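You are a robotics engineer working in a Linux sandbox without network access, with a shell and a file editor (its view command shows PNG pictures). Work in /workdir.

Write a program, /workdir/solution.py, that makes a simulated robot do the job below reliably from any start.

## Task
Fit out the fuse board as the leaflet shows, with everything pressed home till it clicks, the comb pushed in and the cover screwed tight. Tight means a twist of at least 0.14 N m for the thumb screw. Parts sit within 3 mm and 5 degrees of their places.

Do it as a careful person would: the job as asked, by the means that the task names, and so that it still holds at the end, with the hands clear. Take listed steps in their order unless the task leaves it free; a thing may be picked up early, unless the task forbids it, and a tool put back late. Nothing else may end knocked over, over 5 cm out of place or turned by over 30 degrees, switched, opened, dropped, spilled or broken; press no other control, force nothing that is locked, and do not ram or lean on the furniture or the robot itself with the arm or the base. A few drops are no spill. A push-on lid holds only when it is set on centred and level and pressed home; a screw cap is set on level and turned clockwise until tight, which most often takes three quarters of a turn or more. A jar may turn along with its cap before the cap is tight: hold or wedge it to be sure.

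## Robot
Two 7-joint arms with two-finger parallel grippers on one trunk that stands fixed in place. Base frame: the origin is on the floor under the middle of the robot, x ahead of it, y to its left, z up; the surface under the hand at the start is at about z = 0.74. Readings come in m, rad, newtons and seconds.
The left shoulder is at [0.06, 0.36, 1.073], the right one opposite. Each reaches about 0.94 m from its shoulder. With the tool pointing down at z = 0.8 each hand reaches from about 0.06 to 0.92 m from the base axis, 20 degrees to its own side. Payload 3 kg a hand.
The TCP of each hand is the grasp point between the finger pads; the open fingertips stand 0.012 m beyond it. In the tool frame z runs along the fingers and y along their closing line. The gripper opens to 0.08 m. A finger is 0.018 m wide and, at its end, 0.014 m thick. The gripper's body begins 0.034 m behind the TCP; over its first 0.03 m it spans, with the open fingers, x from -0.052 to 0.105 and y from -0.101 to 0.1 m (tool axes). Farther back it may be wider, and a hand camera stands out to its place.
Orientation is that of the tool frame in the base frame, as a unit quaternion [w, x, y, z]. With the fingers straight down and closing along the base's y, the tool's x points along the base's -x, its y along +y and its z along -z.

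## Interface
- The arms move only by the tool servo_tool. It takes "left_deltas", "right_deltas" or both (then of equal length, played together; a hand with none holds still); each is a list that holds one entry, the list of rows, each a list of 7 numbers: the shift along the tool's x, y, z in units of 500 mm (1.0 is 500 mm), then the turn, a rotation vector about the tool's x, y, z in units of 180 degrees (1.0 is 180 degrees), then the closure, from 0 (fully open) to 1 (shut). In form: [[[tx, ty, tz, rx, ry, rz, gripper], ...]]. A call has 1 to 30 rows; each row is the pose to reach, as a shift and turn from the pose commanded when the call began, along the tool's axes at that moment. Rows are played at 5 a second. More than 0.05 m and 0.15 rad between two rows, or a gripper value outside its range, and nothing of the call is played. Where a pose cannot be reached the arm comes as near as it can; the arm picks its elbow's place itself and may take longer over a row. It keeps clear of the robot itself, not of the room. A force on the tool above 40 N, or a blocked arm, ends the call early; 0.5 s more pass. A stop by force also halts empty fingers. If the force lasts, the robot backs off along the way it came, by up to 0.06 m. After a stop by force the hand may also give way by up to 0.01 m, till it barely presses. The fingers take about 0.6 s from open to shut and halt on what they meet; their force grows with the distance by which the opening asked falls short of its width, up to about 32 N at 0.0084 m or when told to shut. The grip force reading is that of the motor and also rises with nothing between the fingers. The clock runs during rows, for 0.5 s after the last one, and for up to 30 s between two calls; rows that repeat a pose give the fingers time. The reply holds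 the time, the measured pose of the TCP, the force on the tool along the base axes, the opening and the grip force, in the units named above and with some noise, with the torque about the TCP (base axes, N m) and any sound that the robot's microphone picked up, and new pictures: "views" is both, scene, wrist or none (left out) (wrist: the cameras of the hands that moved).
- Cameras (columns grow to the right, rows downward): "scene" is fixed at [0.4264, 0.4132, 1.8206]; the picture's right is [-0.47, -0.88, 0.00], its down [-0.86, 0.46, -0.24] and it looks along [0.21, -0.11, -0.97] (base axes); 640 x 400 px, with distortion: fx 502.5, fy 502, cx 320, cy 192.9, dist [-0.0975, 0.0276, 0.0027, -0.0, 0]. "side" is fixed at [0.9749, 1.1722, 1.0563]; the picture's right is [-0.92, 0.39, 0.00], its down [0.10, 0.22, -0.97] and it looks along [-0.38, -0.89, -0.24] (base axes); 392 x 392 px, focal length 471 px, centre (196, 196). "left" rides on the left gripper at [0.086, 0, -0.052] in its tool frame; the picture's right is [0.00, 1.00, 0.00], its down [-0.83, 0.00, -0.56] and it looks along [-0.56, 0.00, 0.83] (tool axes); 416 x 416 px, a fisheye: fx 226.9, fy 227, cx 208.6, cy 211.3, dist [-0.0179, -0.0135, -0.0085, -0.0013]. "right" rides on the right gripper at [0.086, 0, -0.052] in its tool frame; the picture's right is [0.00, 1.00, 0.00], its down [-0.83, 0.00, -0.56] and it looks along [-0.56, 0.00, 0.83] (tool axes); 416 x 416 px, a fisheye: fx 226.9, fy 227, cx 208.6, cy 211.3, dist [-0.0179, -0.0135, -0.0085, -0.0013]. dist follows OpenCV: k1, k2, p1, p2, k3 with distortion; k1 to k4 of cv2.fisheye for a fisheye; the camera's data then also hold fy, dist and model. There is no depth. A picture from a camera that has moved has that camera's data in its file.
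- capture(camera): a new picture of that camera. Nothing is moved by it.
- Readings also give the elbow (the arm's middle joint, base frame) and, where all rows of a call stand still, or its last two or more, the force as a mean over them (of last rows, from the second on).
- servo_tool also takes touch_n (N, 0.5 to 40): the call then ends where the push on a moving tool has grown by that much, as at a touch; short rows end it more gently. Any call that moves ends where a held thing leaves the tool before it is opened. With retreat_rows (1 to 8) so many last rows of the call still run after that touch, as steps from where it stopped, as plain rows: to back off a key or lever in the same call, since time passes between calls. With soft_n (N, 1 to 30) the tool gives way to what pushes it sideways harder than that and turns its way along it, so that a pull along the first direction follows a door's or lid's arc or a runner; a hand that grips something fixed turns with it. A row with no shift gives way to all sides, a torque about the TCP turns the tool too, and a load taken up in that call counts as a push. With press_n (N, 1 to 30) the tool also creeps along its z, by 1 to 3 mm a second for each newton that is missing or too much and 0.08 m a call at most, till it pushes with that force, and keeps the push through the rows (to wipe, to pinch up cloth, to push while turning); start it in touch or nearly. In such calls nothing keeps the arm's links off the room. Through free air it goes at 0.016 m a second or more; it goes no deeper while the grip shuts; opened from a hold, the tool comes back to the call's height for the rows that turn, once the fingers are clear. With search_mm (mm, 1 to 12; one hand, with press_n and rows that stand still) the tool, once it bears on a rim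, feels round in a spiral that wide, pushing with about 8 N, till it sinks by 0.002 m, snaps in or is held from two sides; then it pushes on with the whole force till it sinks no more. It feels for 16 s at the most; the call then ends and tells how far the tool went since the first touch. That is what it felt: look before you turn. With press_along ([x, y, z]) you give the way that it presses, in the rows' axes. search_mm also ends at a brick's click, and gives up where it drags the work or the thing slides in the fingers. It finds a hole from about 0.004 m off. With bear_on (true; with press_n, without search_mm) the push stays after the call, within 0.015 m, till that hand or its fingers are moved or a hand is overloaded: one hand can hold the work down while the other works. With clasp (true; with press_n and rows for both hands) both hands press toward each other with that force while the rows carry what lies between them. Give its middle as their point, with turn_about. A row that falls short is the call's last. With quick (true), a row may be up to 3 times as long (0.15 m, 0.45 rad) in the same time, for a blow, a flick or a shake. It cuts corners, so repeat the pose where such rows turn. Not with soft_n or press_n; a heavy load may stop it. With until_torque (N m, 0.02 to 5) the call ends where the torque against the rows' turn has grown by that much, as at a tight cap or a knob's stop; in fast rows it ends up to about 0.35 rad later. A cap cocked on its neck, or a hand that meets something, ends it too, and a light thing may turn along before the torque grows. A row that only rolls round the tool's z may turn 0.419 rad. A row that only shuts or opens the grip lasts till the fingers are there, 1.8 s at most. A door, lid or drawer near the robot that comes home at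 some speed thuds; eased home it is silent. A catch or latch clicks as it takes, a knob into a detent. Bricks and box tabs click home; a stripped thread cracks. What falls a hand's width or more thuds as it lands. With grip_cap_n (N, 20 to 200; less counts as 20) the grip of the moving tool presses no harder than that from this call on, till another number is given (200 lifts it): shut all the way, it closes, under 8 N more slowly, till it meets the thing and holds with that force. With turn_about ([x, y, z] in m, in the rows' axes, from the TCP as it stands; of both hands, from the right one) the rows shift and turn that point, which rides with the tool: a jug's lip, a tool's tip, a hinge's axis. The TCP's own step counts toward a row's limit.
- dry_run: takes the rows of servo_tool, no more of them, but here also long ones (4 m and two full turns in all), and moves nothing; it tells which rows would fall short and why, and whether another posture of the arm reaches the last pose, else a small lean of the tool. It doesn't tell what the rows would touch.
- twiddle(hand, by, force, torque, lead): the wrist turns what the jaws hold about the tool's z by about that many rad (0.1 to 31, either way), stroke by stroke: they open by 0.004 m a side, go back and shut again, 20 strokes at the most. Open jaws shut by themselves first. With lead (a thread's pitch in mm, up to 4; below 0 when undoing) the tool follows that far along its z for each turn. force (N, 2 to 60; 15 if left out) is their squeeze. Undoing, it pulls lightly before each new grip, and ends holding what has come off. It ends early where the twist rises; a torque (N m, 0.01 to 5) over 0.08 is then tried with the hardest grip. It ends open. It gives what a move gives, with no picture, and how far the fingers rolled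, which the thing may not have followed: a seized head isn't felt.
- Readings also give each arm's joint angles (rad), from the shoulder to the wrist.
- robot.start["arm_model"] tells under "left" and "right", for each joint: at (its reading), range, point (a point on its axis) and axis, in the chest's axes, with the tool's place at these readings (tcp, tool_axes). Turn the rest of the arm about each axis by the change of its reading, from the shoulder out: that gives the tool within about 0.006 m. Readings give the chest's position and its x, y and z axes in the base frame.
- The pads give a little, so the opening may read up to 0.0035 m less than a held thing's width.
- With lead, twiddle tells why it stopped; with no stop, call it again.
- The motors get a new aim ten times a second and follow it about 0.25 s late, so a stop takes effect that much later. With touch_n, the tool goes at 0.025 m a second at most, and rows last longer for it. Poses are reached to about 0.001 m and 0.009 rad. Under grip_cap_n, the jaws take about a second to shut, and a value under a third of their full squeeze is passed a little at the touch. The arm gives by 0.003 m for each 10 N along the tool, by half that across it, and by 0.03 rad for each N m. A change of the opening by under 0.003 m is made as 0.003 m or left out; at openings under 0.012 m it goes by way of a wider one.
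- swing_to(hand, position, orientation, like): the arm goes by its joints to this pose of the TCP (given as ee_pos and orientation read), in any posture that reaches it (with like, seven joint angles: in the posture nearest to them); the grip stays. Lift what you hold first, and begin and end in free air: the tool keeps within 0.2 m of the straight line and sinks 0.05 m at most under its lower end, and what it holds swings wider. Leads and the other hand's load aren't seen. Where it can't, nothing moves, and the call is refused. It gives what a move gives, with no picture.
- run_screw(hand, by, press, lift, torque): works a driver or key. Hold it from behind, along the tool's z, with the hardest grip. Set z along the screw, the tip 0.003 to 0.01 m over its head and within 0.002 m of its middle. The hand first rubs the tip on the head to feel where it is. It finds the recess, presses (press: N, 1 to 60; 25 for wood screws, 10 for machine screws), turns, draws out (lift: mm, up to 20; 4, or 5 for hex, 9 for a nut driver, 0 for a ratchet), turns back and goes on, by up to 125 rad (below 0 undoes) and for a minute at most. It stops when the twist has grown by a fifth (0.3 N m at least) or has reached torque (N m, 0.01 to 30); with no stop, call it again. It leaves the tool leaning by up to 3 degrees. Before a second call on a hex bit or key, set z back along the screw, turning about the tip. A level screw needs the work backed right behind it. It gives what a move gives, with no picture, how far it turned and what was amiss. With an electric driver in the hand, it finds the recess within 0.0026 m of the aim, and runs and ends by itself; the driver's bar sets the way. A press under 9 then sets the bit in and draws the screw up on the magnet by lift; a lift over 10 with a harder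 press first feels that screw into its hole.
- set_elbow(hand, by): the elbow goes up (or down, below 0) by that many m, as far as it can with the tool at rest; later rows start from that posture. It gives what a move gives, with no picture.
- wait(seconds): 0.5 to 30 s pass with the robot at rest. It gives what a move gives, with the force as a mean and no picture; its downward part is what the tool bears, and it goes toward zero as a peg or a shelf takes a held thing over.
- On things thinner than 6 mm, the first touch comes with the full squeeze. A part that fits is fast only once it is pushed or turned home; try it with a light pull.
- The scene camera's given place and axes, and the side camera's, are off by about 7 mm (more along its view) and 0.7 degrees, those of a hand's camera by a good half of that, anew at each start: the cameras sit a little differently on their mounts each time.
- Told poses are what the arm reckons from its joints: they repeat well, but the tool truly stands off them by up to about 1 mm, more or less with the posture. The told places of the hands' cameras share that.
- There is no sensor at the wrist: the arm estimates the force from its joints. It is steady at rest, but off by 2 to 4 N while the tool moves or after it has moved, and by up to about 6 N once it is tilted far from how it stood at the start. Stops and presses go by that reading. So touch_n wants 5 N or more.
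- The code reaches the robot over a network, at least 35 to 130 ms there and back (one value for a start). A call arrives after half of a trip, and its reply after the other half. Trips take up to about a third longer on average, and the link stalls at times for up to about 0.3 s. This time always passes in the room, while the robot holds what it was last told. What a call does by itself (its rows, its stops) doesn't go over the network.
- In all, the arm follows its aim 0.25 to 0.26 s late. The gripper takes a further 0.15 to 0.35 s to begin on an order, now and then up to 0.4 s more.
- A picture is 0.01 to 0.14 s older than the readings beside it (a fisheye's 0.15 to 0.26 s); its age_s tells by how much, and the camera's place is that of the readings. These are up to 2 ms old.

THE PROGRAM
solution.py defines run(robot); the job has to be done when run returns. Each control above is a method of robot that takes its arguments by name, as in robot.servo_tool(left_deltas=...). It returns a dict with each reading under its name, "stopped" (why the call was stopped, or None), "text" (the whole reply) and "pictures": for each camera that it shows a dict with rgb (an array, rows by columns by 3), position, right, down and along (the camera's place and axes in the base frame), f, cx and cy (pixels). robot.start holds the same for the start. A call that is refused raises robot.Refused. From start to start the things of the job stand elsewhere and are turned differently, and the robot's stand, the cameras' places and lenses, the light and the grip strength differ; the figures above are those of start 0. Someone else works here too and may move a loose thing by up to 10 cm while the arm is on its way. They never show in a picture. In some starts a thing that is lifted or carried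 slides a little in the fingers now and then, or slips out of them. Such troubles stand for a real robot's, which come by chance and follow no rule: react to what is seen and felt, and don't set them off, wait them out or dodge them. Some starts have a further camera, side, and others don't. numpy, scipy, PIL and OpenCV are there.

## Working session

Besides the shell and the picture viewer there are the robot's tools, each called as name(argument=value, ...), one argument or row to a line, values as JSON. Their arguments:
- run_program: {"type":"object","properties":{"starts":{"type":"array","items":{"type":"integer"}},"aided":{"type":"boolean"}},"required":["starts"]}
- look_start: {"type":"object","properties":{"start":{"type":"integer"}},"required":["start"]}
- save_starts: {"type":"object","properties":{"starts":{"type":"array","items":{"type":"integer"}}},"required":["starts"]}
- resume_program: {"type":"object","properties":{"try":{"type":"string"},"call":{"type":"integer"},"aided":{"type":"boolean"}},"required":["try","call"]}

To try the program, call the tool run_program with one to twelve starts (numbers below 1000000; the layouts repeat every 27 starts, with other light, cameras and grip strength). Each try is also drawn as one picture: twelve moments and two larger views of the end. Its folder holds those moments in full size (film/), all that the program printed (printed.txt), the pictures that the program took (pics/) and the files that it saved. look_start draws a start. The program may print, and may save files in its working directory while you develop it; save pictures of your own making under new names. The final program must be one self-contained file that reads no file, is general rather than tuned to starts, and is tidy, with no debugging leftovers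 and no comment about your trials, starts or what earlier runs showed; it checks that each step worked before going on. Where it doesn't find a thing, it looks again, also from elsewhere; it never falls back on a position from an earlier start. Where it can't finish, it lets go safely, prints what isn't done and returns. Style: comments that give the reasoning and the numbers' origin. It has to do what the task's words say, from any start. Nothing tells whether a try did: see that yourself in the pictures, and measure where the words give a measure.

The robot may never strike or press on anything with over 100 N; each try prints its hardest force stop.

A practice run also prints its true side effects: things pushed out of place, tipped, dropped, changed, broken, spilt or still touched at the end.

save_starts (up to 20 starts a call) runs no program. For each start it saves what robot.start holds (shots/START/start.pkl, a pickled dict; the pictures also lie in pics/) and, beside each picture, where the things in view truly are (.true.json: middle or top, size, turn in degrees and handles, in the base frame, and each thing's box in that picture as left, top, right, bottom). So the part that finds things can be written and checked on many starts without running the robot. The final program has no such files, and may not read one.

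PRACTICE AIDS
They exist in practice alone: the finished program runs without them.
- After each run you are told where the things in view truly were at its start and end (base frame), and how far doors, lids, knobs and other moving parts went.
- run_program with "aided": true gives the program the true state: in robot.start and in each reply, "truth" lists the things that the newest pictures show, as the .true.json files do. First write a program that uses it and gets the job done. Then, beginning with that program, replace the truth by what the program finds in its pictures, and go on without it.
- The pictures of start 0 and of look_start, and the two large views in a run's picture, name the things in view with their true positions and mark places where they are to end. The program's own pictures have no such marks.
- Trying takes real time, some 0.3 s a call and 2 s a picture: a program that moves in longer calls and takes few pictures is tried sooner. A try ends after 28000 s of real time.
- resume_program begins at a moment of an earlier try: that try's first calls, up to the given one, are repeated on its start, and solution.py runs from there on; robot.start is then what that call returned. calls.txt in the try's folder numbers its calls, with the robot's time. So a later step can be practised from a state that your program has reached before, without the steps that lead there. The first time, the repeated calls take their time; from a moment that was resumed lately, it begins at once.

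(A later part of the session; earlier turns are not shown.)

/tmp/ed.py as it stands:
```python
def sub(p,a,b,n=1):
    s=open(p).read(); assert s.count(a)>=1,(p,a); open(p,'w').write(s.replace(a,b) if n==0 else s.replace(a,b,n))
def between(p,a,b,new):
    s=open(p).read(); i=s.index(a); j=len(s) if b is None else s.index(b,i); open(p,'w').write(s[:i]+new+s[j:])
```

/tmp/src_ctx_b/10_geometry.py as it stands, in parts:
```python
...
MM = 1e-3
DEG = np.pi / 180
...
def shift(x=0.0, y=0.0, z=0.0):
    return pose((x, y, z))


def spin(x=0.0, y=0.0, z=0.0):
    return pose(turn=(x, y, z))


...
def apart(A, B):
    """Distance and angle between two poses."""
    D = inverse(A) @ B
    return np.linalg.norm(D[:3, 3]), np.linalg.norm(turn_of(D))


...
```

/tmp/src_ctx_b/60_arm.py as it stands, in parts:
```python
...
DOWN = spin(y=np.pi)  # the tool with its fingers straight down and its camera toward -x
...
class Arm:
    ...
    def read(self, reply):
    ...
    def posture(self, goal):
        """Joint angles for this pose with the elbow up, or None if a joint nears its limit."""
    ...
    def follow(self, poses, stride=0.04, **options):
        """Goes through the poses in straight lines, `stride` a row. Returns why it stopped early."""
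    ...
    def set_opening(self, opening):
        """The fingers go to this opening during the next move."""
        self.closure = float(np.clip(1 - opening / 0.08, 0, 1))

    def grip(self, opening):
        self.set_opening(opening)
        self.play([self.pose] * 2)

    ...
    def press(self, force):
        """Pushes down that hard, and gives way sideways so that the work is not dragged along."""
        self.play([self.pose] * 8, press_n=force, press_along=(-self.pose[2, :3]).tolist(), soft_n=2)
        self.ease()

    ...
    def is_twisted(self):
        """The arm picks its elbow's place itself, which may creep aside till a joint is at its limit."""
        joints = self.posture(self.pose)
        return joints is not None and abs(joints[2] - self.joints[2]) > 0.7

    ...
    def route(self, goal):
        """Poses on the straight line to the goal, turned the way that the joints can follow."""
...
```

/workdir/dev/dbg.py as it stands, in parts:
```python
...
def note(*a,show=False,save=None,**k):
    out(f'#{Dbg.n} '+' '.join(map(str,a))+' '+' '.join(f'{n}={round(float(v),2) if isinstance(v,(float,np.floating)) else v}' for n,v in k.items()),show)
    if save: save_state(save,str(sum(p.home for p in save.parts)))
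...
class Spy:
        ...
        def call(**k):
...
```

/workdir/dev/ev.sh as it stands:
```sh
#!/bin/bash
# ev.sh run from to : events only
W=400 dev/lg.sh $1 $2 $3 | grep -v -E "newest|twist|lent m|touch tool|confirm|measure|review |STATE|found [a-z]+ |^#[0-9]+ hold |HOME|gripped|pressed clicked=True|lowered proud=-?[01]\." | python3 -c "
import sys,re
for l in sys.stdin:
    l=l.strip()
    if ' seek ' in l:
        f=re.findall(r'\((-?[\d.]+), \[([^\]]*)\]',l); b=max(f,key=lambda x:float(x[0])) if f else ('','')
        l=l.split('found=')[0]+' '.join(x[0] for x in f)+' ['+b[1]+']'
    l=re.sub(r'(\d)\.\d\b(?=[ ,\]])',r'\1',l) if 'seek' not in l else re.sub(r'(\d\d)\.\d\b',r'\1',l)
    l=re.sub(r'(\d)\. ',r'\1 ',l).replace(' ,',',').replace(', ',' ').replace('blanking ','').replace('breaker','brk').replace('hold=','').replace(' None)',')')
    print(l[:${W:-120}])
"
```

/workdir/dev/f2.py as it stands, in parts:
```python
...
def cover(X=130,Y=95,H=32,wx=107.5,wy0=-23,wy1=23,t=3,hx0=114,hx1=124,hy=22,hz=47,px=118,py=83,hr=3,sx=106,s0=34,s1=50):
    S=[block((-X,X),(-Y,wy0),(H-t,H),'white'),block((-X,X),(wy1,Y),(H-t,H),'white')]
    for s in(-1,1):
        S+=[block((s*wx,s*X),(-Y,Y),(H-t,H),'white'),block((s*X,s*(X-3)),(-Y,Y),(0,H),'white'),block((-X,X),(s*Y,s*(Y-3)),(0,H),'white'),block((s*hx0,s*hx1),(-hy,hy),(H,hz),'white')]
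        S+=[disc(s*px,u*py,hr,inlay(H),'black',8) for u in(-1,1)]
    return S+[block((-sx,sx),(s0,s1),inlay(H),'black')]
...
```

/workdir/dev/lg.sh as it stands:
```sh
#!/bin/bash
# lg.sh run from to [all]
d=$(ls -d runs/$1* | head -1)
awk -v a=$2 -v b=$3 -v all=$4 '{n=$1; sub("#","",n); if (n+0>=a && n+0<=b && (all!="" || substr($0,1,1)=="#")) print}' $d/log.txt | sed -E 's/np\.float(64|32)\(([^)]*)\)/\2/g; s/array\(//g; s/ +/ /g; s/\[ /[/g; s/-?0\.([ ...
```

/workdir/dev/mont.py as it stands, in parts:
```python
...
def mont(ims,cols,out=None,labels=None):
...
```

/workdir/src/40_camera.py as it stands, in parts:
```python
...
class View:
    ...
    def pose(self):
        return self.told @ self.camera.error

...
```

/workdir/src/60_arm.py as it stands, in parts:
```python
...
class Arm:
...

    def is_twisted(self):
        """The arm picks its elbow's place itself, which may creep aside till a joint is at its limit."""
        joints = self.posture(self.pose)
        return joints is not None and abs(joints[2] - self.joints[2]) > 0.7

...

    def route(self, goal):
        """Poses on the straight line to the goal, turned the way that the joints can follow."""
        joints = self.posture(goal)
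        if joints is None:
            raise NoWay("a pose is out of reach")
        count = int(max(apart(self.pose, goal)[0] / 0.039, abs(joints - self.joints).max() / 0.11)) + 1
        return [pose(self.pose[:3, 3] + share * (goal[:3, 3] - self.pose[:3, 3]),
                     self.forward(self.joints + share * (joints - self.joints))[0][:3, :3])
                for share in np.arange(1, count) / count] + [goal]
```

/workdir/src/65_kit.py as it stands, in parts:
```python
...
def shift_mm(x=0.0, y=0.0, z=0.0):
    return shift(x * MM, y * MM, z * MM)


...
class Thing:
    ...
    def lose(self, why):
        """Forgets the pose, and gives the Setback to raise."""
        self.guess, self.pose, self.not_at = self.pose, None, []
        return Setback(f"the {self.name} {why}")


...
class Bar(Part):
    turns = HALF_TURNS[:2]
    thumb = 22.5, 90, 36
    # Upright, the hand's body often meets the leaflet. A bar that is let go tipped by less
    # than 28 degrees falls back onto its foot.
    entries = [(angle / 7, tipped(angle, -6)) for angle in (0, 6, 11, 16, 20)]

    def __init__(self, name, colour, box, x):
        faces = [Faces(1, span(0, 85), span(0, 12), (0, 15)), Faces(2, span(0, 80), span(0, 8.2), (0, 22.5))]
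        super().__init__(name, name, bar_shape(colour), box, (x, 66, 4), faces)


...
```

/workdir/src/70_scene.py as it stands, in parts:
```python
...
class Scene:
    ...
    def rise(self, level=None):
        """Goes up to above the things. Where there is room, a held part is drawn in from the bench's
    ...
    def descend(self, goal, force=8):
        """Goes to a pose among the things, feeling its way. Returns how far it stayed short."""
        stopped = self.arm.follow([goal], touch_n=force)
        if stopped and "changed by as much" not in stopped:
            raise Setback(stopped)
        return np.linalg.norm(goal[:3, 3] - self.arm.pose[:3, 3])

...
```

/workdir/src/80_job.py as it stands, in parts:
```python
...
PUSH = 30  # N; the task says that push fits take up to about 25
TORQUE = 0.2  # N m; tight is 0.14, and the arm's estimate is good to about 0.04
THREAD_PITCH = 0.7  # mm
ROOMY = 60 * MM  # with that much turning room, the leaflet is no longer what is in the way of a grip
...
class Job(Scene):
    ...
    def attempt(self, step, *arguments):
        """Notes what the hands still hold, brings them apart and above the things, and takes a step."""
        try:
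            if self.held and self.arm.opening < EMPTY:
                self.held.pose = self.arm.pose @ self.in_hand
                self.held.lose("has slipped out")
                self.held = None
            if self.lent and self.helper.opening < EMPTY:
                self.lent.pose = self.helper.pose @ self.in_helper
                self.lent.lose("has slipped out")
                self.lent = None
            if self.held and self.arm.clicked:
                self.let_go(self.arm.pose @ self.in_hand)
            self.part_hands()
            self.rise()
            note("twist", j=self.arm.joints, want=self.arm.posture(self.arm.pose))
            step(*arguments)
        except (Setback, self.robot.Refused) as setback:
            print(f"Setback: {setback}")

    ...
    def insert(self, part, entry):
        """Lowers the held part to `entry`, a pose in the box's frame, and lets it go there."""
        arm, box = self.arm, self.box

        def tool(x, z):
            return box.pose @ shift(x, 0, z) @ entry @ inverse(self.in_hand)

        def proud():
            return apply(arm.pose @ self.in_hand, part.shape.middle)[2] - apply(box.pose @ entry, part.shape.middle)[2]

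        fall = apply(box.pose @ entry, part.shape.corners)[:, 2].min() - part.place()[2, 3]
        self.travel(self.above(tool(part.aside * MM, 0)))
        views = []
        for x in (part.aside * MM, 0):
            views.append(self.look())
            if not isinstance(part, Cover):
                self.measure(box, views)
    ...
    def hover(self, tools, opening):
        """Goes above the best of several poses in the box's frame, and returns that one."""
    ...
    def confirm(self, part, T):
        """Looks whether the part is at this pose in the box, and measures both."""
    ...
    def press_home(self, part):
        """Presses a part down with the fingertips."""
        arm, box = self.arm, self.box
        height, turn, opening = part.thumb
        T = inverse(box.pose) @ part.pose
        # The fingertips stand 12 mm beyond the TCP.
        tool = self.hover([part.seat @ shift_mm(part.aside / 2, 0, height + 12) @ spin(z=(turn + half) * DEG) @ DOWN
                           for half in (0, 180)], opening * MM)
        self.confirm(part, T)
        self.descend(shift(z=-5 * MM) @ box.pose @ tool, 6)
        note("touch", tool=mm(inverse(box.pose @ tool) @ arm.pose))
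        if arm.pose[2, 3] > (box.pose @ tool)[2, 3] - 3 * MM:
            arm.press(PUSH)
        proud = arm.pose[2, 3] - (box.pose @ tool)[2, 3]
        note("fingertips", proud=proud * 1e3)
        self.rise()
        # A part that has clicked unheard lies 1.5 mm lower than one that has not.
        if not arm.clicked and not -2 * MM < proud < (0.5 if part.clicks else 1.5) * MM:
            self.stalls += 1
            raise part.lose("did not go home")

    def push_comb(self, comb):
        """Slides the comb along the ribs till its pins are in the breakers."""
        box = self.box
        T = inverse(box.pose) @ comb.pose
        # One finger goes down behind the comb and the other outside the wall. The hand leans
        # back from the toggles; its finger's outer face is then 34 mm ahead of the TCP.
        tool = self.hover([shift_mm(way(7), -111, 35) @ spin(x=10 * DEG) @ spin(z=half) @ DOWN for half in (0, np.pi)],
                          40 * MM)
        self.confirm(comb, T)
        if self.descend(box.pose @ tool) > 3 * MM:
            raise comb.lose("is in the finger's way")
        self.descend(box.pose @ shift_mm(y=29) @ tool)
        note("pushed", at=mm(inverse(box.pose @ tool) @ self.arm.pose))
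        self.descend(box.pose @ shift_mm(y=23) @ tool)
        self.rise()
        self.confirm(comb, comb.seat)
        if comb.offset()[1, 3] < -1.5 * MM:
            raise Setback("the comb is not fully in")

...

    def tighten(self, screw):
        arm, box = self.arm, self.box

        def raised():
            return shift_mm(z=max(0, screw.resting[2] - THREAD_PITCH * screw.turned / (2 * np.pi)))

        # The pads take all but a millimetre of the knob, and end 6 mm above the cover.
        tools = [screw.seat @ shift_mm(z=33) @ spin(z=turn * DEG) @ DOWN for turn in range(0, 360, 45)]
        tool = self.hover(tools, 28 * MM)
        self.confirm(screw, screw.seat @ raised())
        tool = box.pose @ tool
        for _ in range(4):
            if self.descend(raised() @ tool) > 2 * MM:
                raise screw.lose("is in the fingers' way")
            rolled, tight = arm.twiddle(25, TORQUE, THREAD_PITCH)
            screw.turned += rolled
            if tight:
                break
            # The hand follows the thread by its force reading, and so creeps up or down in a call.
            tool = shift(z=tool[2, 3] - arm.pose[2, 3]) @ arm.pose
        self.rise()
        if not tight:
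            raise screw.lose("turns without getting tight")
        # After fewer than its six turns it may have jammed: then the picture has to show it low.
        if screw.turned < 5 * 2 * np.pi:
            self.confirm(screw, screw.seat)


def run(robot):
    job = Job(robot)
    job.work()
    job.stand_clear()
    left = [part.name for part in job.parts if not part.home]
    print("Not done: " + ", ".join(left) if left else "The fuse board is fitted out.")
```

```bash
cd /workdir && cp -r src /tmp/src_ctx_c && python3 - <<'E'
import sys; sys.path.insert(0,'/tmp')
from ed import *
A='src/60_arm.py'; J='src/80_job.py'; K='src/65_kit.py'
between(A,'    def is_twisted(self):','    def route(self, goal):','''    def lift_elbow(self):
        """The arm picks its elbow's place itself, and lets it creep aside till a joint is at its limit."""
        if abs(self.joints[2]) > 0.7:
            with contextlib.suppress(self.robot.Refused):
                self.read(self.robot.set_elbow(hand=self.side, by=0.3))

    def twiddle(self, by, torque, pitch, force=15):
        """Turns a knob. Returns how far, and whether it came to a stop."""
        reply = self.robot.twiddle(hand=self.side, by=by, torque=torque, lead=pitch, force=force)
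        stopped = self.read(reply)
        self.set_opening(self.opening)
        return reply["fingers rolled"], bool(re.search("rose to the torque|turns too hard", stopped or ""))

''')
sub(J,'''            note("twist", j=self.arm.joints, want=self.arm.posture(self.arm.pose))
''','''            self.arm.lift_elbow()
''')
sub(K,'thumb = 22.5, 90, 36','thumb = 24, 90, 36')
sub(J,'''        arm, box = self.arm, self.box
        height, turn, opening = part.thumb
''','''        arm, box = self.arm, self.box
        height, turn, opening = part.thumb

        def proud():
            return (arm.pose[2, 3] - (box.pose @ tool)[2, 3]) / MM

''')
between(J,'''        if arm.pose[2, 3] > (box.pose @ tool)[2, 3] - 3 * MM:''','''    def push_comb''','''        # If it is felt too high, it stands on the rim of its seat, where a push would do no good.
        if -3 < proud() < part.resting[2] + part.leeway[2]:
            arm.press(PUSH)
        note("fingertips", proud=proud())
        # A part that has clicked unheard lies 1.5 mm lower than one that has not.
        home = arm.clicked or -2 < proud() < (0.5 if part.clicks else 1.5)
        self.rise()
        if not home:
            self.stalls += 1
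            raise part.lose("did not go home")

''')
between(J,'''    def tighten(self, screw):''','''def run(robot):''','''    def tighten(self, screw):
        """Runs a screw down with a light grip, pulls it tight with the hardest, and feels that it is down."""
        arm, box = self.arm, self.box

        def raised():
            return shift_mm(z=max(0, screw.resting[2] - THREAD_PITCH * screw.turned / (2 * np.pi)))

        def turn(by, torque, force):
            # The hand follows the thread by its force reading, and so creeps up or down in a call.
            if self.descend(raised() @ shift(z=level - arm.pose[2, 3]) @ arm.pose) > 2 * MM:
                raise screw.lose("is in the fingers' way")
            rolled, stopped = arm.twiddle(by, torque, THREAD_PITCH, force)
            screw.turned += rolled
            return stopped

        # The pads take all but a millimetre of the knob, and end 6 mm above the cover.
        tools = [screw.seat @ shift_mm(z=33) @ spin(z=angle * DEG) @ DOWN for angle in range(0, 360, 45)]
        tool = self.hover(tools, 28 * MM)
        self.confirm(screw, screw.seat @ raised())
        level = (box.pose @ tool)[2, 3]
        self.descend(shift(z=screw.shape.high[2] - 15 * MM) @ box.pose @ tool)
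        stopped = any(turn(25, SNUG, 15) for _ in range(3))
        turn(3, FIRM, 60)
        top = shift(z=level - arm.pose[2, 3] + screw.shape.high[2] - 21 * MM) @ arm.pose
        arm.follow([shift_mm(z=8) @ top])
        arm.grip(0)
        self.descend(shift_mm(z=-4) @ top, 6)
        proud = arm.pose[2, 3] - top[2, 3]
        note("knob", proud=proud * 1e3, turned=screw.turned)
        self.rise()
        if abs(proud) > 2.5 * MM:
            self.stalls += not stopped  # one that turns freely is not in its thread, and can be taken out
            raise screw.lose("has not gone down")


''')
sub(J,'''TORQUE = 0.2  # N m; tight is 0.14, and the arm's estimate is good to about 0.04
''','''# N m. Tight is 0.14, but the arm's estimate scatters by 0.1: the first stop only tells that the collar
# is down. After it, the screw is turned on till the pads slip on the knob or the second is reached.
SNUG, FIRM = 0.2, 0.4
''')
E
grep -n "^import\|^from" src/*.py; sed -n '/^def screw_shape/,/^def /p' src/30_parts.py; grep -n "self.high\b" src/20_shapes.py | head
```

```text
src/10_geometry.py:1:import collections
src/10_geometry.py:2:import contextlib
src/10_geometry.py:3:import functools
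src/10_geometry.py:4:import itertools
src/10_geometry.py:5:import re
src/10_geometry.py:7:import cv2
src/10_geometry.py:8:import numpy as np
src/10_geometry.py:9:from scipy import ndimage
src/10_geometry.py:10:from scipy.spatial.transform import Rotation
def screw_shape():
    return Shape([disc(0, 0, 1.2, (0, 2), "steel", 6), disc(0, 0, 2.4, (1.5, 16), "steel"), disc(0, 0, 5.5, (15.5, 20), "black"),
                  disc(0, 0, 9.9, (18.8, 30.1), "black", 16), disc(0, 0, 8.6, (29, 31.2), "gloss", 16)], 1.5)


def rack_shape(screws=()):
96:        self.low, self.high = starts.min(0), starts.max(0)
97:        self.middle = (self.low + self.high) / 2
98:        self.radius = np.linalg.norm(self.high - self.middle)
134:            ranges = [np.arange(a + step / 2, b, step) for a, b in zip(self.low, self.high)]
```

```bash
cd /workdir && python3 - <<'E'
import sys; sys.path.insert(0,'/tmp')
from ed import *
J='src/80_job.py'
between(J,'''    def tighten(self, screw):''','''def run(robot):''','''    def tighten(self, screw):
        """Runs a screw down with a light grip, pulls it tight with the hardest, and feels that it is down."""
        arm, box = self.arm, self.box
        top = screw.shape.high[2] / MM

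        def to_go():
            return max(0, screw.resting[2] - THREAD_PITCH * screw.turned / (2 * np.pi))

        def tips_at(height):
            """The tool as it stands, with its fingertips so many millimetres above the screw's seat."""
            return shift(z=(box.pose @ screw.seat @ shift_mm(z=height + 12))[2, 3] - arm.pose[2, 3]) @ arm.pose

        def turn(by, torque, force):
            # The hand follows the thread by its force reading, and so creeps up or down in a call.
            # At this height the pads cover the knob, and end 6 mm above the cover.
            if self.descend(tips_at(21 + to_go())) > 2 * MM:
                raise screw.lose("is in the fingers' way")
            rolled, stopped = arm.twiddle(by, torque, THREAD_PITCH, force)
            screw.turned += rolled
            return stopped

        tool = self.hover([screw.seat @ shift_mm(z=top + 20) @ spin(z=angle * DEG) @ DOWN for angle in range(0, 360, 45)], 28 * MM)
        self.confirm(screw, screw.seat @ shift_mm(z=to_go()))
        self.descend(box.pose @ tool)
        stopped = any(turn(25, SNUG, 15) for _ in range(4))
        turn(3, FIRM, 60)
        arm.follow([tips_at(top + 8)])
        arm.grip(0)
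        self.descend(tips_at(top - 4), 6)
        proud = apart(arm.pose, tips_at(top))[0]
        note("knob", proud=(arm.pose - tips_at(top))[2, 3] * 1e3, turned=screw.turned)
        self.rise()
        if proud > 2.5 * MM:
            self.stalls += not stopped  # one that turns freely is not in its thread, and can be taken out
            raise screw.lose("has not gone down")


''')
E
cat > dev/m6.py.new <<'E'
E
rm dev/m6.py.new; ls runs/030_start29/state_* | xargs -n1 basename | tr '\n' ' '; python dev/mk.py dev/m1.py 030_start29 16
```

```text
state_1.pkl state_10.pkl state_11.pkl state_12.pkl state_13.pkl state_14.pkl state_15.pkl state_16.pkl state_17.pkl state_18.pkl state_19.pkl state_2.pkl state_20.pkl state_3.pkl state_4.pkl state_5.pkl state_6.pkl state_7.pkl state_8.pkl state_9.pkl runs/030_start29 state at 358 ['357 643.6 s servo_tool', '358 644.6 s servo_tool', '359 646.5 s servo_tool']
```

resume_program(
  try="030_start29",
  call=358,
)

```text
start 29: the program ran to its end; ended at 1577 s after 142 calls; force stops 0; side effects: none; picture: runs/034_start29/film.png
truly, at the start (base frame, m): fuse board box middle [0.702, 0.245, 0.771], turned -147.0 degrees; comb busbar middle [0.552, 0.341, 0.748], turned -115.0 degrees; cable entry plate middle [0.599, 0.477, 0.753], turned -134.0 degrees; cable entry plate middle [0.661, 0.425, 0.753], turned -134.0 degrees; fuse board cover middle [0.927, 0.495, 0.763], turned -134.0 degrees; red main switch middle [0.567, -0.027, 0.778], turned -141.0 degrees; blue residual current switch middle [0.611, 0.059, 0.778], turned -159.0 degrees; yellow twenty-five amp breaker middle [0.399, 0.071, 0.778], turned -136.0 degrees; blue twenty amp breaker middle [0.51, 0.177, 0.778], turned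 -145.0 degrees; grey sixteen amp breaker middle [0.361, 0.016, 0.778], turned -136.0 degrees; grey sixteen amp breaker middle [0.486, 0.123, 0.778], turned -129.0 degrees; red ten amp breaker middle [0.435, 0.09, 0.778], turned -140.0 degrees; green six amp breaker middle [0.46, -0.074, 0.778], turned -160.0 degrees; blue neutral bar middle [0.427, 0.248, 0.752], turned -143.0 degrees; green earth bar middle [0.309, 0.172, 0.752], turned -142.0 degrees; blanking plug middle [0.659, 0.499, 0.748], turned -135.0 degrees
truly, at the end (base frame, m): fuse board box middle [0.678, 0.261, 0.771], turned -147.0 degrees; cable entry plate middle [0.687, 0.155, 0.761], turned 33.0 degrees; cable entry plate middle [0.771, 0.21, 0.761], turned -147.0 degrees; fuse board cover middle [0.679, 0.26, 0.797], turned -147.0 degrees; red main switch middle [0.753, 0.309, 0.785], turned -147.0 degrees; blue residual current switch middle [0.723, 0.29, 0.785], turned -147.0 degrees; yellow twenty-five amp breaker middle [0.701, 0.275, 0.785], turned -147.0 degrees; blue twenty amp breaker middle [0.686, 0.266, 0.785], turned -147.0 degrees; grey sixteen amp breaker middle [0.671, 0.256, 0.785], turned -147.0 degrees; grey sixteen amp breaker middle [0.656, 0.246, 0.785], turned -147.0 degrees; red ten amp breaker middle [0.641, 0.236, 0.785], turned -147.0 degrees; green six amp breaker middle [0.626, 0.227, 0.785], turned -147.0 degrees; blanking plug middle [0.597, 0.207, 0.808], turned 33.0 degrees; blanking plug middle [0.612, 0.217, 0.808], turned 33.0 degrees; thumb screw middle [0.732, 0.395, 0.805], turned 113.0 degrees; thumb screw middle [0.625, 0.127, 0.805], turned -64.0 degrees
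#500 !! END [] real 1011 setbacks 0
```

```bash
cd /workdir && grep -E "twidd|knob|set_e|!!" runs/034_start29/log.txt | sed -E 's/ +/ /g' | cut -c1-230
```

```text
 390 twidd l t760 by=25 torque=0.2 lead=0.7 force=15 p[824.4 254.8 826.8] f[1.8 0.7 2.1] o31.0 j[ 0.5 -0.5 -3.3] ['fingers rolled: 16.755', 'strokes: 6']
 392 twidd l t821 by=25 torque=0.2 lead=0.7 force=15 p[824.8 254.7 824.4] f[ 1.5 -2.5 1.1] o31.0 j[ 0.5 -0.5 -3.3] ['fingers rolled: 15.708', 'strokes: 6']
 394 twidd l t864 by=25 torque=0.2 lead=0.7 force=15 p[824.4 254.4 823.5] f[ 1. -1.1 2.2] o30.8 j[ 0.2 -0.2 -1.5] ['fingers rolled: 5.009', 'strokes: 5', 'stopped: the twist at the wrist rose to the torque asked for']
 396 twidd l t884 by=3 torque=0.4 lead=0.7 force=60 p[823.8 253.8 822.8] f[ 1.2 -0.6 2. ] o29.8 j[ 0.4 -0.4 -2.3] ['fingers rolled: 3.002', 'strokes: 3']
#399 knob proud=-0.11 turned=40.47
 423 twidd l t985 by=25 torque=0.2 lead=0.7 force=15 p[536.6 266. 826.8] f[0.2 0. 2.1] o31.0 j[ 0.8 -0.7 -3.5] ['fingers rolled: 17.279', 'strokes: 7']
 425 twidd l t1045 by=25 torque=0.2 lead=0.7 force=15 p[535.9 265.4 825.8] f[ 1.4 -0.8 2.1] o31.0 j[ 0.8 -0.7 -3.5] ['fingers rolled: 15.708', 'strokes: 6']
 427 twidd l t1088 by=25 torque=0.2 lead=0.7 force=15 p[535.5 265.3 822.7] f[1.4 0.7 1.5] o30.8 j[ 0.4 -0.3 -1.3] ['fingers rolled: 4.555', 'strokes: 5', 'stopped: the twist at the wrist rose to the torque asked for']
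 429 twidd l t1108 by=3 torque=0.4 lead=0.7 force=60 p[535.4 265.5 823.3] f[ 0.8 -1.2 -0.1] o30.6 j[ 0.5 -0.4 -2.1] ['fingers rolled: 3.002', 'strokes: 3']
#432 knob proud=0.19 turned=40.54
 455 twidd l t1213 by=25 torque=0.2 lead=0.7 force=15 p[625. 126.3 826.8] f[ 0.6 -0.7 3.4] o30.8 j[ 0.8 -0.7 -3.5] ['fingers rolled: 17.453', 'strokes: 7']
 457 twidd l t1274 by=25 torque=0.2 lead=0.7 force=15 p[624.2 126.5 824. ] f[ 1. -0.6 1.3] o30.8 j[ 0.8 -0.8 -3.4] ['fingers rolled: 15.708', 'strokes: 6']
 459 twidd l t1316 by=25 torque=0.2 lead=0.7 force=15 p[624.1 126.4 822.3] f[ 0.6 -0.1 1.1] o30.6 j[ 0.4 -0.4 -1.3] ['fingers rolled: 4.555', 'strokes: 5', 'stopped: the twist at the wrist rose to the torque asked for']
 461 twidd l t1338 by=3 torque=0.4 lead=0.7 force=60 p[624.1 126.7 823.2] f[ 1.9 -0.8 1.6] o29.8 j[ 0.6 -0.5 -2.1] ['fingers rolled: 3.002', 'strokes: 3']
#464 knob proud=0.28 turned=40.72
 489 twidd l t1444 by=25 torque=0.2 lead=0.7 force=15 p[732.5 393.1 826.8] f[ 1.4 -0.2 3.8] o31.0 j[ 0.7 -0.6 -3.5] ['fingers rolled: 16.93', 'strokes: 6']
 491 twidd l t1505 by=25 torque=0.2 lead=0.7 force=15 p[732.2 392.7 824.7] f[ 0.8 -0.3 2.9] o31.0 j[ 0.7 -0.6 -3.5] ['fingers rolled: 15.708', 'strokes: 6']
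 493 twidd l t1548 by=25 torque=0.2 lead=0.7 force=15 p[731.9 392. 822.2] f[ 0.8 -1.5 2.1] o30.8 j[ 0.3 -0.3 -1.8] ['fingers rolled: 5.271', 'strokes: 5', 'stopped: the twist at the wrist rose to the torque asked for']
 495 twidd l t1568 by=3 torque=0.4 lead=0.7 force=60 p[732. 392.8 822.8] f[ 1.1 -0.6 2.6] o30.4 j[ 0.5 -0.5 -2.6] ['fingers rolled: 3.002', 'strokes: 3']
#498 knob proud=0.07 turned=40.91
#500 !! END [] real 1011 setbacks 0
```

```bash
cd /workdir && sed -i 's/if proud > 2.5 \* MM:\n            self.stalls += not/XX/' src/80_job.py && python3 - <<'E'
import sys; sys.path.insert(0,'/tmp')
from ed import *
sub('src/80_job.py','''        if proud > 2.5 * MM:
            self.stalls += not stopped''','''        if proud > 2 * MM:
            self.stalls += not stopped''')
E
sed -i 's/^GROUP=.*/GROUP=range(16,20); COUNT=4; CUT=True; SALT=0/' dev/m6.py && python dev/mk.py dev/m6.py 030_start29 16
```

```text
runs/030_start29 state at 358 ['357 643.6 s servo_tool', '358 644.6 s servo_tool', '359 646.5 s servo_tool']
```

resume_program(
  try="030_start29",
  call=358,
)

```text
start 29: the program ran to its end; ended at 1207 s after 226 calls; force stops 0; side effects: none; picture: runs/035_start29/film.png
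truly, at the start (base frame, m): fuse board box middle [0.702, 0.245, 0.771], turned -147.0 degrees; comb busbar middle [0.552, 0.341, 0.748], turned -115.0 degrees; cable entry plate middle [0.599, 0.477, 0.753], turned -134.0 degrees; cable entry plate middle [0.661, 0.425, 0.753], turned -134.0 degrees; fuse board cover middle [0.927, 0.495, 0.763], turned -134.0 degrees; red main switch middle [0.567, -0.027, 0.778], turned -141.0 degrees; blue residual current switch middle [0.611, 0.059, 0.778], turned -159.0 degrees; yellow twenty-five amp breaker middle [0.399, 0.071, 0.778], turned -136.0 degrees; blue twenty amp breaker middle [0.51, 0.177, 0.778], turned -145.0 degrees; grey sixteen amp breaker middle [0.361, 0.016, 0.778], turned -136.0 degrees; grey sixteen amp breaker middle [0.486, 0.123, 0.778], turned -129.0 degrees; red ten amp breaker middle [0.435, 0.09, 0.778], turned -140.0 degrees; green six amp breaker middle [0.46, -0.074, 0.778], turned -160.0 degrees; blue neutral bar middle [0.427, 0.248, 0.752], turned -143.0 degrees; green earth bar middle [0.309, 0.172, 0.752], turned -142.0 degrees; blanking plug middle [0.659, 0.499, 0.748], turned -135.0 degrees
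truly, at the end (base frame, m): fuse board box middle [0.683, 0.259, 0.771], turned -147.0 degrees; cable entry plate middle [0.692, 0.154, 0.761], turned 33.0 degrees; cable entry plate middle [0.776, 0.208, 0.761], turned -147.0 degrees; fuse board cover middle [0.683, 0.259, 0.797], turned -147.0 degrees; red main switch middle [0.758, 0.308, 0.785], turned -147.0 degrees; blue residual current switch middle [0.728, 0.288, 0.785], turned -147.0 degrees; yellow twenty-five amp breaker middle [0.706, 0.274, 0.785], turned -147.0 degrees; blue twenty amp breaker middle [0.691, 0.264, 0.785], turned -147.0 degrees; grey sixteen amp breaker middle [0.676, 0.255, 0.785], turned -147.0 degrees; grey sixteen amp breaker middle [0.661, 0.245, 0.785], turned -147.0 degrees; red ten amp breaker middle [0.646, 0.235, 0.785], turned -147.0 degrees; green six amp breaker middle [0.631, 0.225, 0.785], turned -147.0 degrees; blanking plug middle [0.601, 0.206, 0.808], turned 33.0 degrees; blanking plug middle [0.616, 0.215, 0.808], turned 33.0 degrees; thumb screw middle [0.737, 0.393, 0.81], turned 8.0 degrees; thumb screw middle [0.539, 0.265, 0.81], turned 152.0 degrees
#584 !! END [] real 562 setbacks 7
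```

```bash
cd /workdir && W=150 dev/ev.sh 035_start29 358 600
```

```text
#358 GROUP [16 17 18 19]
#358 slide step=[-20 20 0 0 0 0] room=-1.34
#369 plan thumb screw 1 (0 [0 2 28 127 -127 0 ]) 34 0)
#377 DROP thumb screw 1 lift box=[-288 -188 70]
#378 !! dropped
#385 seek thumb screw 1 1.13 [824 572 761 -1.0 -1.7 -44]
#385 plan thumb screw 1 (0 [0 2 28 127 -127 0 ]) 34 0)
#400 lowered proud=9.99 entry=[0 0 4 0 0 0 ] at=[-0 -0 10 0 0 0 ]
#403 felt proud=-0.11 at=[-1 2 -0 0 0 0 ]
#406 skip tighten
#406 plan thumb screw 2 (0 [-2 0 25 180 0 2]) 34 0)
#414 DROP thumb screw 2 carry box=[118 -82 93.]
#415 !! dropped
#422 seek thumb screw 2 1.38 [390 90 749 35 106 106]
#422 plan thumb screw 2 (1 [0 0 31 44 164 -3]) 34 0)
#436 lowered proud=5.49 entry=[0 0 4 0 0 180 ] at=[0 0 5 0 0 180 ]
#439 felt proud=0.19 at=[0 0 0 -0 0 180 ]
#441 skip tighten
#441 plan thumb screw 3 (2 [0 0 31 116 116 -20]) 34 0)
#449 DROP thumb screw 3 carry box=[-140 -70 95.]
#450 !! dropped
#458 seek thumb screw 3 1.32 [802 387 749 75 59 59]
#458 plan thumb screw 3 (7 [0 -8 28 -100 100 41]) 34 0)
#470 !! box is not where it was
#483 !! box is not where it was
#499 skip tighten
#499 plan thumb screw 4 (20 [0 -13 31 -69 69 69]) 28 20)
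#509 DROP thumb screw 4 carry box=[154 -34 105.]
#510 !! dropped
#518 seek thumb screw 4 0.82 [586 173 737 17 -65 -11]
#518 plan thumb screw 4 None
#518 drag thumb screw 4 tool=[565 167 771 -45 154 8 ] step=[-29 -19 0 ] room=4.0
#528 seek thumb screw 4 0.99 [563 170 771 -53 172 -0.0]
#528 plan thumb screw 4 (14 [3 2 15 58 15 -140 ]) 34 0)
#540 set down thumb screw 4 at=[469 114 760 122 -16 66]
#550 seek thumb screw 4 1.42 [467 118 749 85 33 33]
#550 plan thumb screw 4 (7 [0 -8 28 -100 100 41]) 34 0)
#562 !! box is not where it was
#578 lowered proud=11 entry=[0 0 4 0 0 -60 ] at=[0 -0 11 0 0 -59]
#581 felt proud=0.93 at=[0 -2 0 0 -0 -59]
#583 skip tighten
#584 !! END [] real 562 setbacks 7
```

```bash
cd /workdir && W=170 dev/lg.sh 035_start29 466 500 | grep -v -E "review|twist"; W=170 dev/lg.sh 035_start29 558 563; cd runs/035_start29; ls fit_0470* fit_0483* fit_0518* fit_0528* fit_0562*; cat ../../dev/mont.py
```

```text
#468 hold thumb screw 3 gain=0.38 e0.39 [0 0.1 -0.2 -0.1 -0.2 0.1]
#468 measure box m1.14 e0.5 [-0.2 -1.6 0 0 0 0.1]
#468 newest m1.14 e0.5 sees=1
#470 hold thumb screw 3 gain=0.4 e0.42 [2. 0 -2.2 0 0.2 0 ]
#470 measure box m0.85 e0.38 [-0.1 0.2 0 0 0 -0.2]
#470 newest m0.48 e0.22 sees=1
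#470 !! box is not where it was
#474 hold thumb screw 3 gain=0.66 e0.36 [1.8 0.2 -2. -0.1 1.7 0 ]
#476 hold thumb screw 3 gain=0.42 e0.29 [0 0 -0.5 0 -0.2 0 ]
#478 hold thumb screw 3 gain=0.52 e0.37 [0.1 0.2 -0.4 -0.2 0.2 0.1]
#481 hold thumb screw 3 gain=0.47 e0.42 [-0.1 0.1 -0.5 -0.1 -0.2 0 ]
#481 measure box m1.17 e0.5 [-0.4 -1.3 0 0 0 0.8]
#481 newest m1.17 e0.5 sees=1
#483 hold thumb screw 3 gain=0.44 e0.37 [-0.2 0.1 -0.6 -0.1 -0.1 0 ]
#483 measure box m0.86 e0.39 [0 0.2 0 0 0 -0.1]
#483 newest m0.47 e0.22 sees=1
#483 !! box is not where it was
#486 hold thumb screw 3 gain=0.68 e0.29 [-0.2 0.1 -0.6 0 -0.1 0 ]
#488 hold thumb screw 3 gain=0.33 e0.27 [0.1 0.1 -0.4 -0.1 0.1 0.1]
#490 hold thumb screw 3 gain=0.52 e0.41 [0.1 -0.1 -0.1 0.1 0 0 ]
#493 hold thumb screw 3 gain=0.41 e0.39 [-0.2 0.3 -0.5 -0.2 -0.2 0.1]
#493 measure box m1.19 e0.52 [-0.6 -0.8 0 0 0 0.8]
#493 newest m1.19 e0.52 sees=1
#495 hold thumb screw 3 gain=0.5 e0.38 [-0.1 0.2 -0.4 -0.2 -0.2 0.1]
#495 measure box m0.96 e0.45 [0 0.1 0 0 0 -0.1]
#495 newest m0.67 e0.33 sees=1
#497 lowered proud=0.59 entry=[0 0 4.2 0 0 -120 ] at=[0 0.4 0.6 0.2 0.1 -119.9]
#499 skip tighten 
#499 HOME thumb screw 3 
#499 STATE 19 real=314.52
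#499 plan thumb screw 4 hold=(20.8, [0 , -13.5, 31.6, -69.3, 69.3, 69.3]), 28, 20, None)
#560 hold thumb screw 4 gain=0.07 e0.52 [0.4 0 -0.1 0 0.1 0 ]
#560 measure box m1.12 e0.45 [0.8 3.3 0 0 0 -0.4]
#560 newest m1.12 e0.45 sees=1
#562 hold thumb screw 4 gain=0.15 e0.52 [0.2 0 -0.2 0 0 -0.1]
#562 measure box m1.01 e0.37 [0.1 -0.1 0 0 0 -0.1]
#562 newest m0.83 e0.23 sees=1
#562 !! box is not where it was
fit_0470_036.jpg
fit_0470_037.jpg
fit_0483_046.jpg
fit_0483_047.jpg
fit_0518_060.jpg
fit_0518_061.jpg
fit_0518_062.jpg
fit_0528_063.jpg
fit_0528_064.jpg
fit_0528_065.jpg
fit_0562_076.jpg
fit_0562_077.jpg
import cv2,numpy as np,sys
def mont(ims,cols,out=None,labels=None):
    h=max(i.shape[0] for i in ims); w=max(i.shape[1] for i in ims)
    rows=(len(ims)+cols-1)//cols
    M=np.zeros((rows*h,cols*w,3),np.uint8)
    for k,i in enumerate(ims):
        i=i.copy()
        if i.ndim==2: i=cv2.cvtColor(i,cv2.COLOR_GRAY2BGR)
        if labels: cv2.putText(i,str(labels[k]),(4,18),0,0.6,(0,255,255),2)
        M[k//cols*h:k//cols*h+i.shape[0],k%cols*w:k%cols*w+i.shape[1]]=i
    if out: cv2.imwrite(out,M)
    return M
```

```bash
cd /workdir && cat > dev/see.py <<'E'
import sys,cv2,glob; sys.path.insert(0,'dev')
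from mont import mont
# see.py RUN cols size name...
d=glob.glob(f'runs/{sys.argv[1]}*')[0]; cols,size=int(sys.argv[2]),int(sys.argv[3])
fs=[f for n in sys.argv[4:] for f in sorted(glob.glob(f'{d}/fit_{n}*'))]
mont([cv2.resize(cv2.imread(f),(size,size),interpolation=cv2.INTER_AREA) for f in fs],cols,'/tmp/v.png',[f[-12:-4] for f in fs])
E
python dev/see.py 035_start29 3 520 0470_037 0562_077 0518_060 0518_062 0528_063 0528_065
```

```text
(no output)
```

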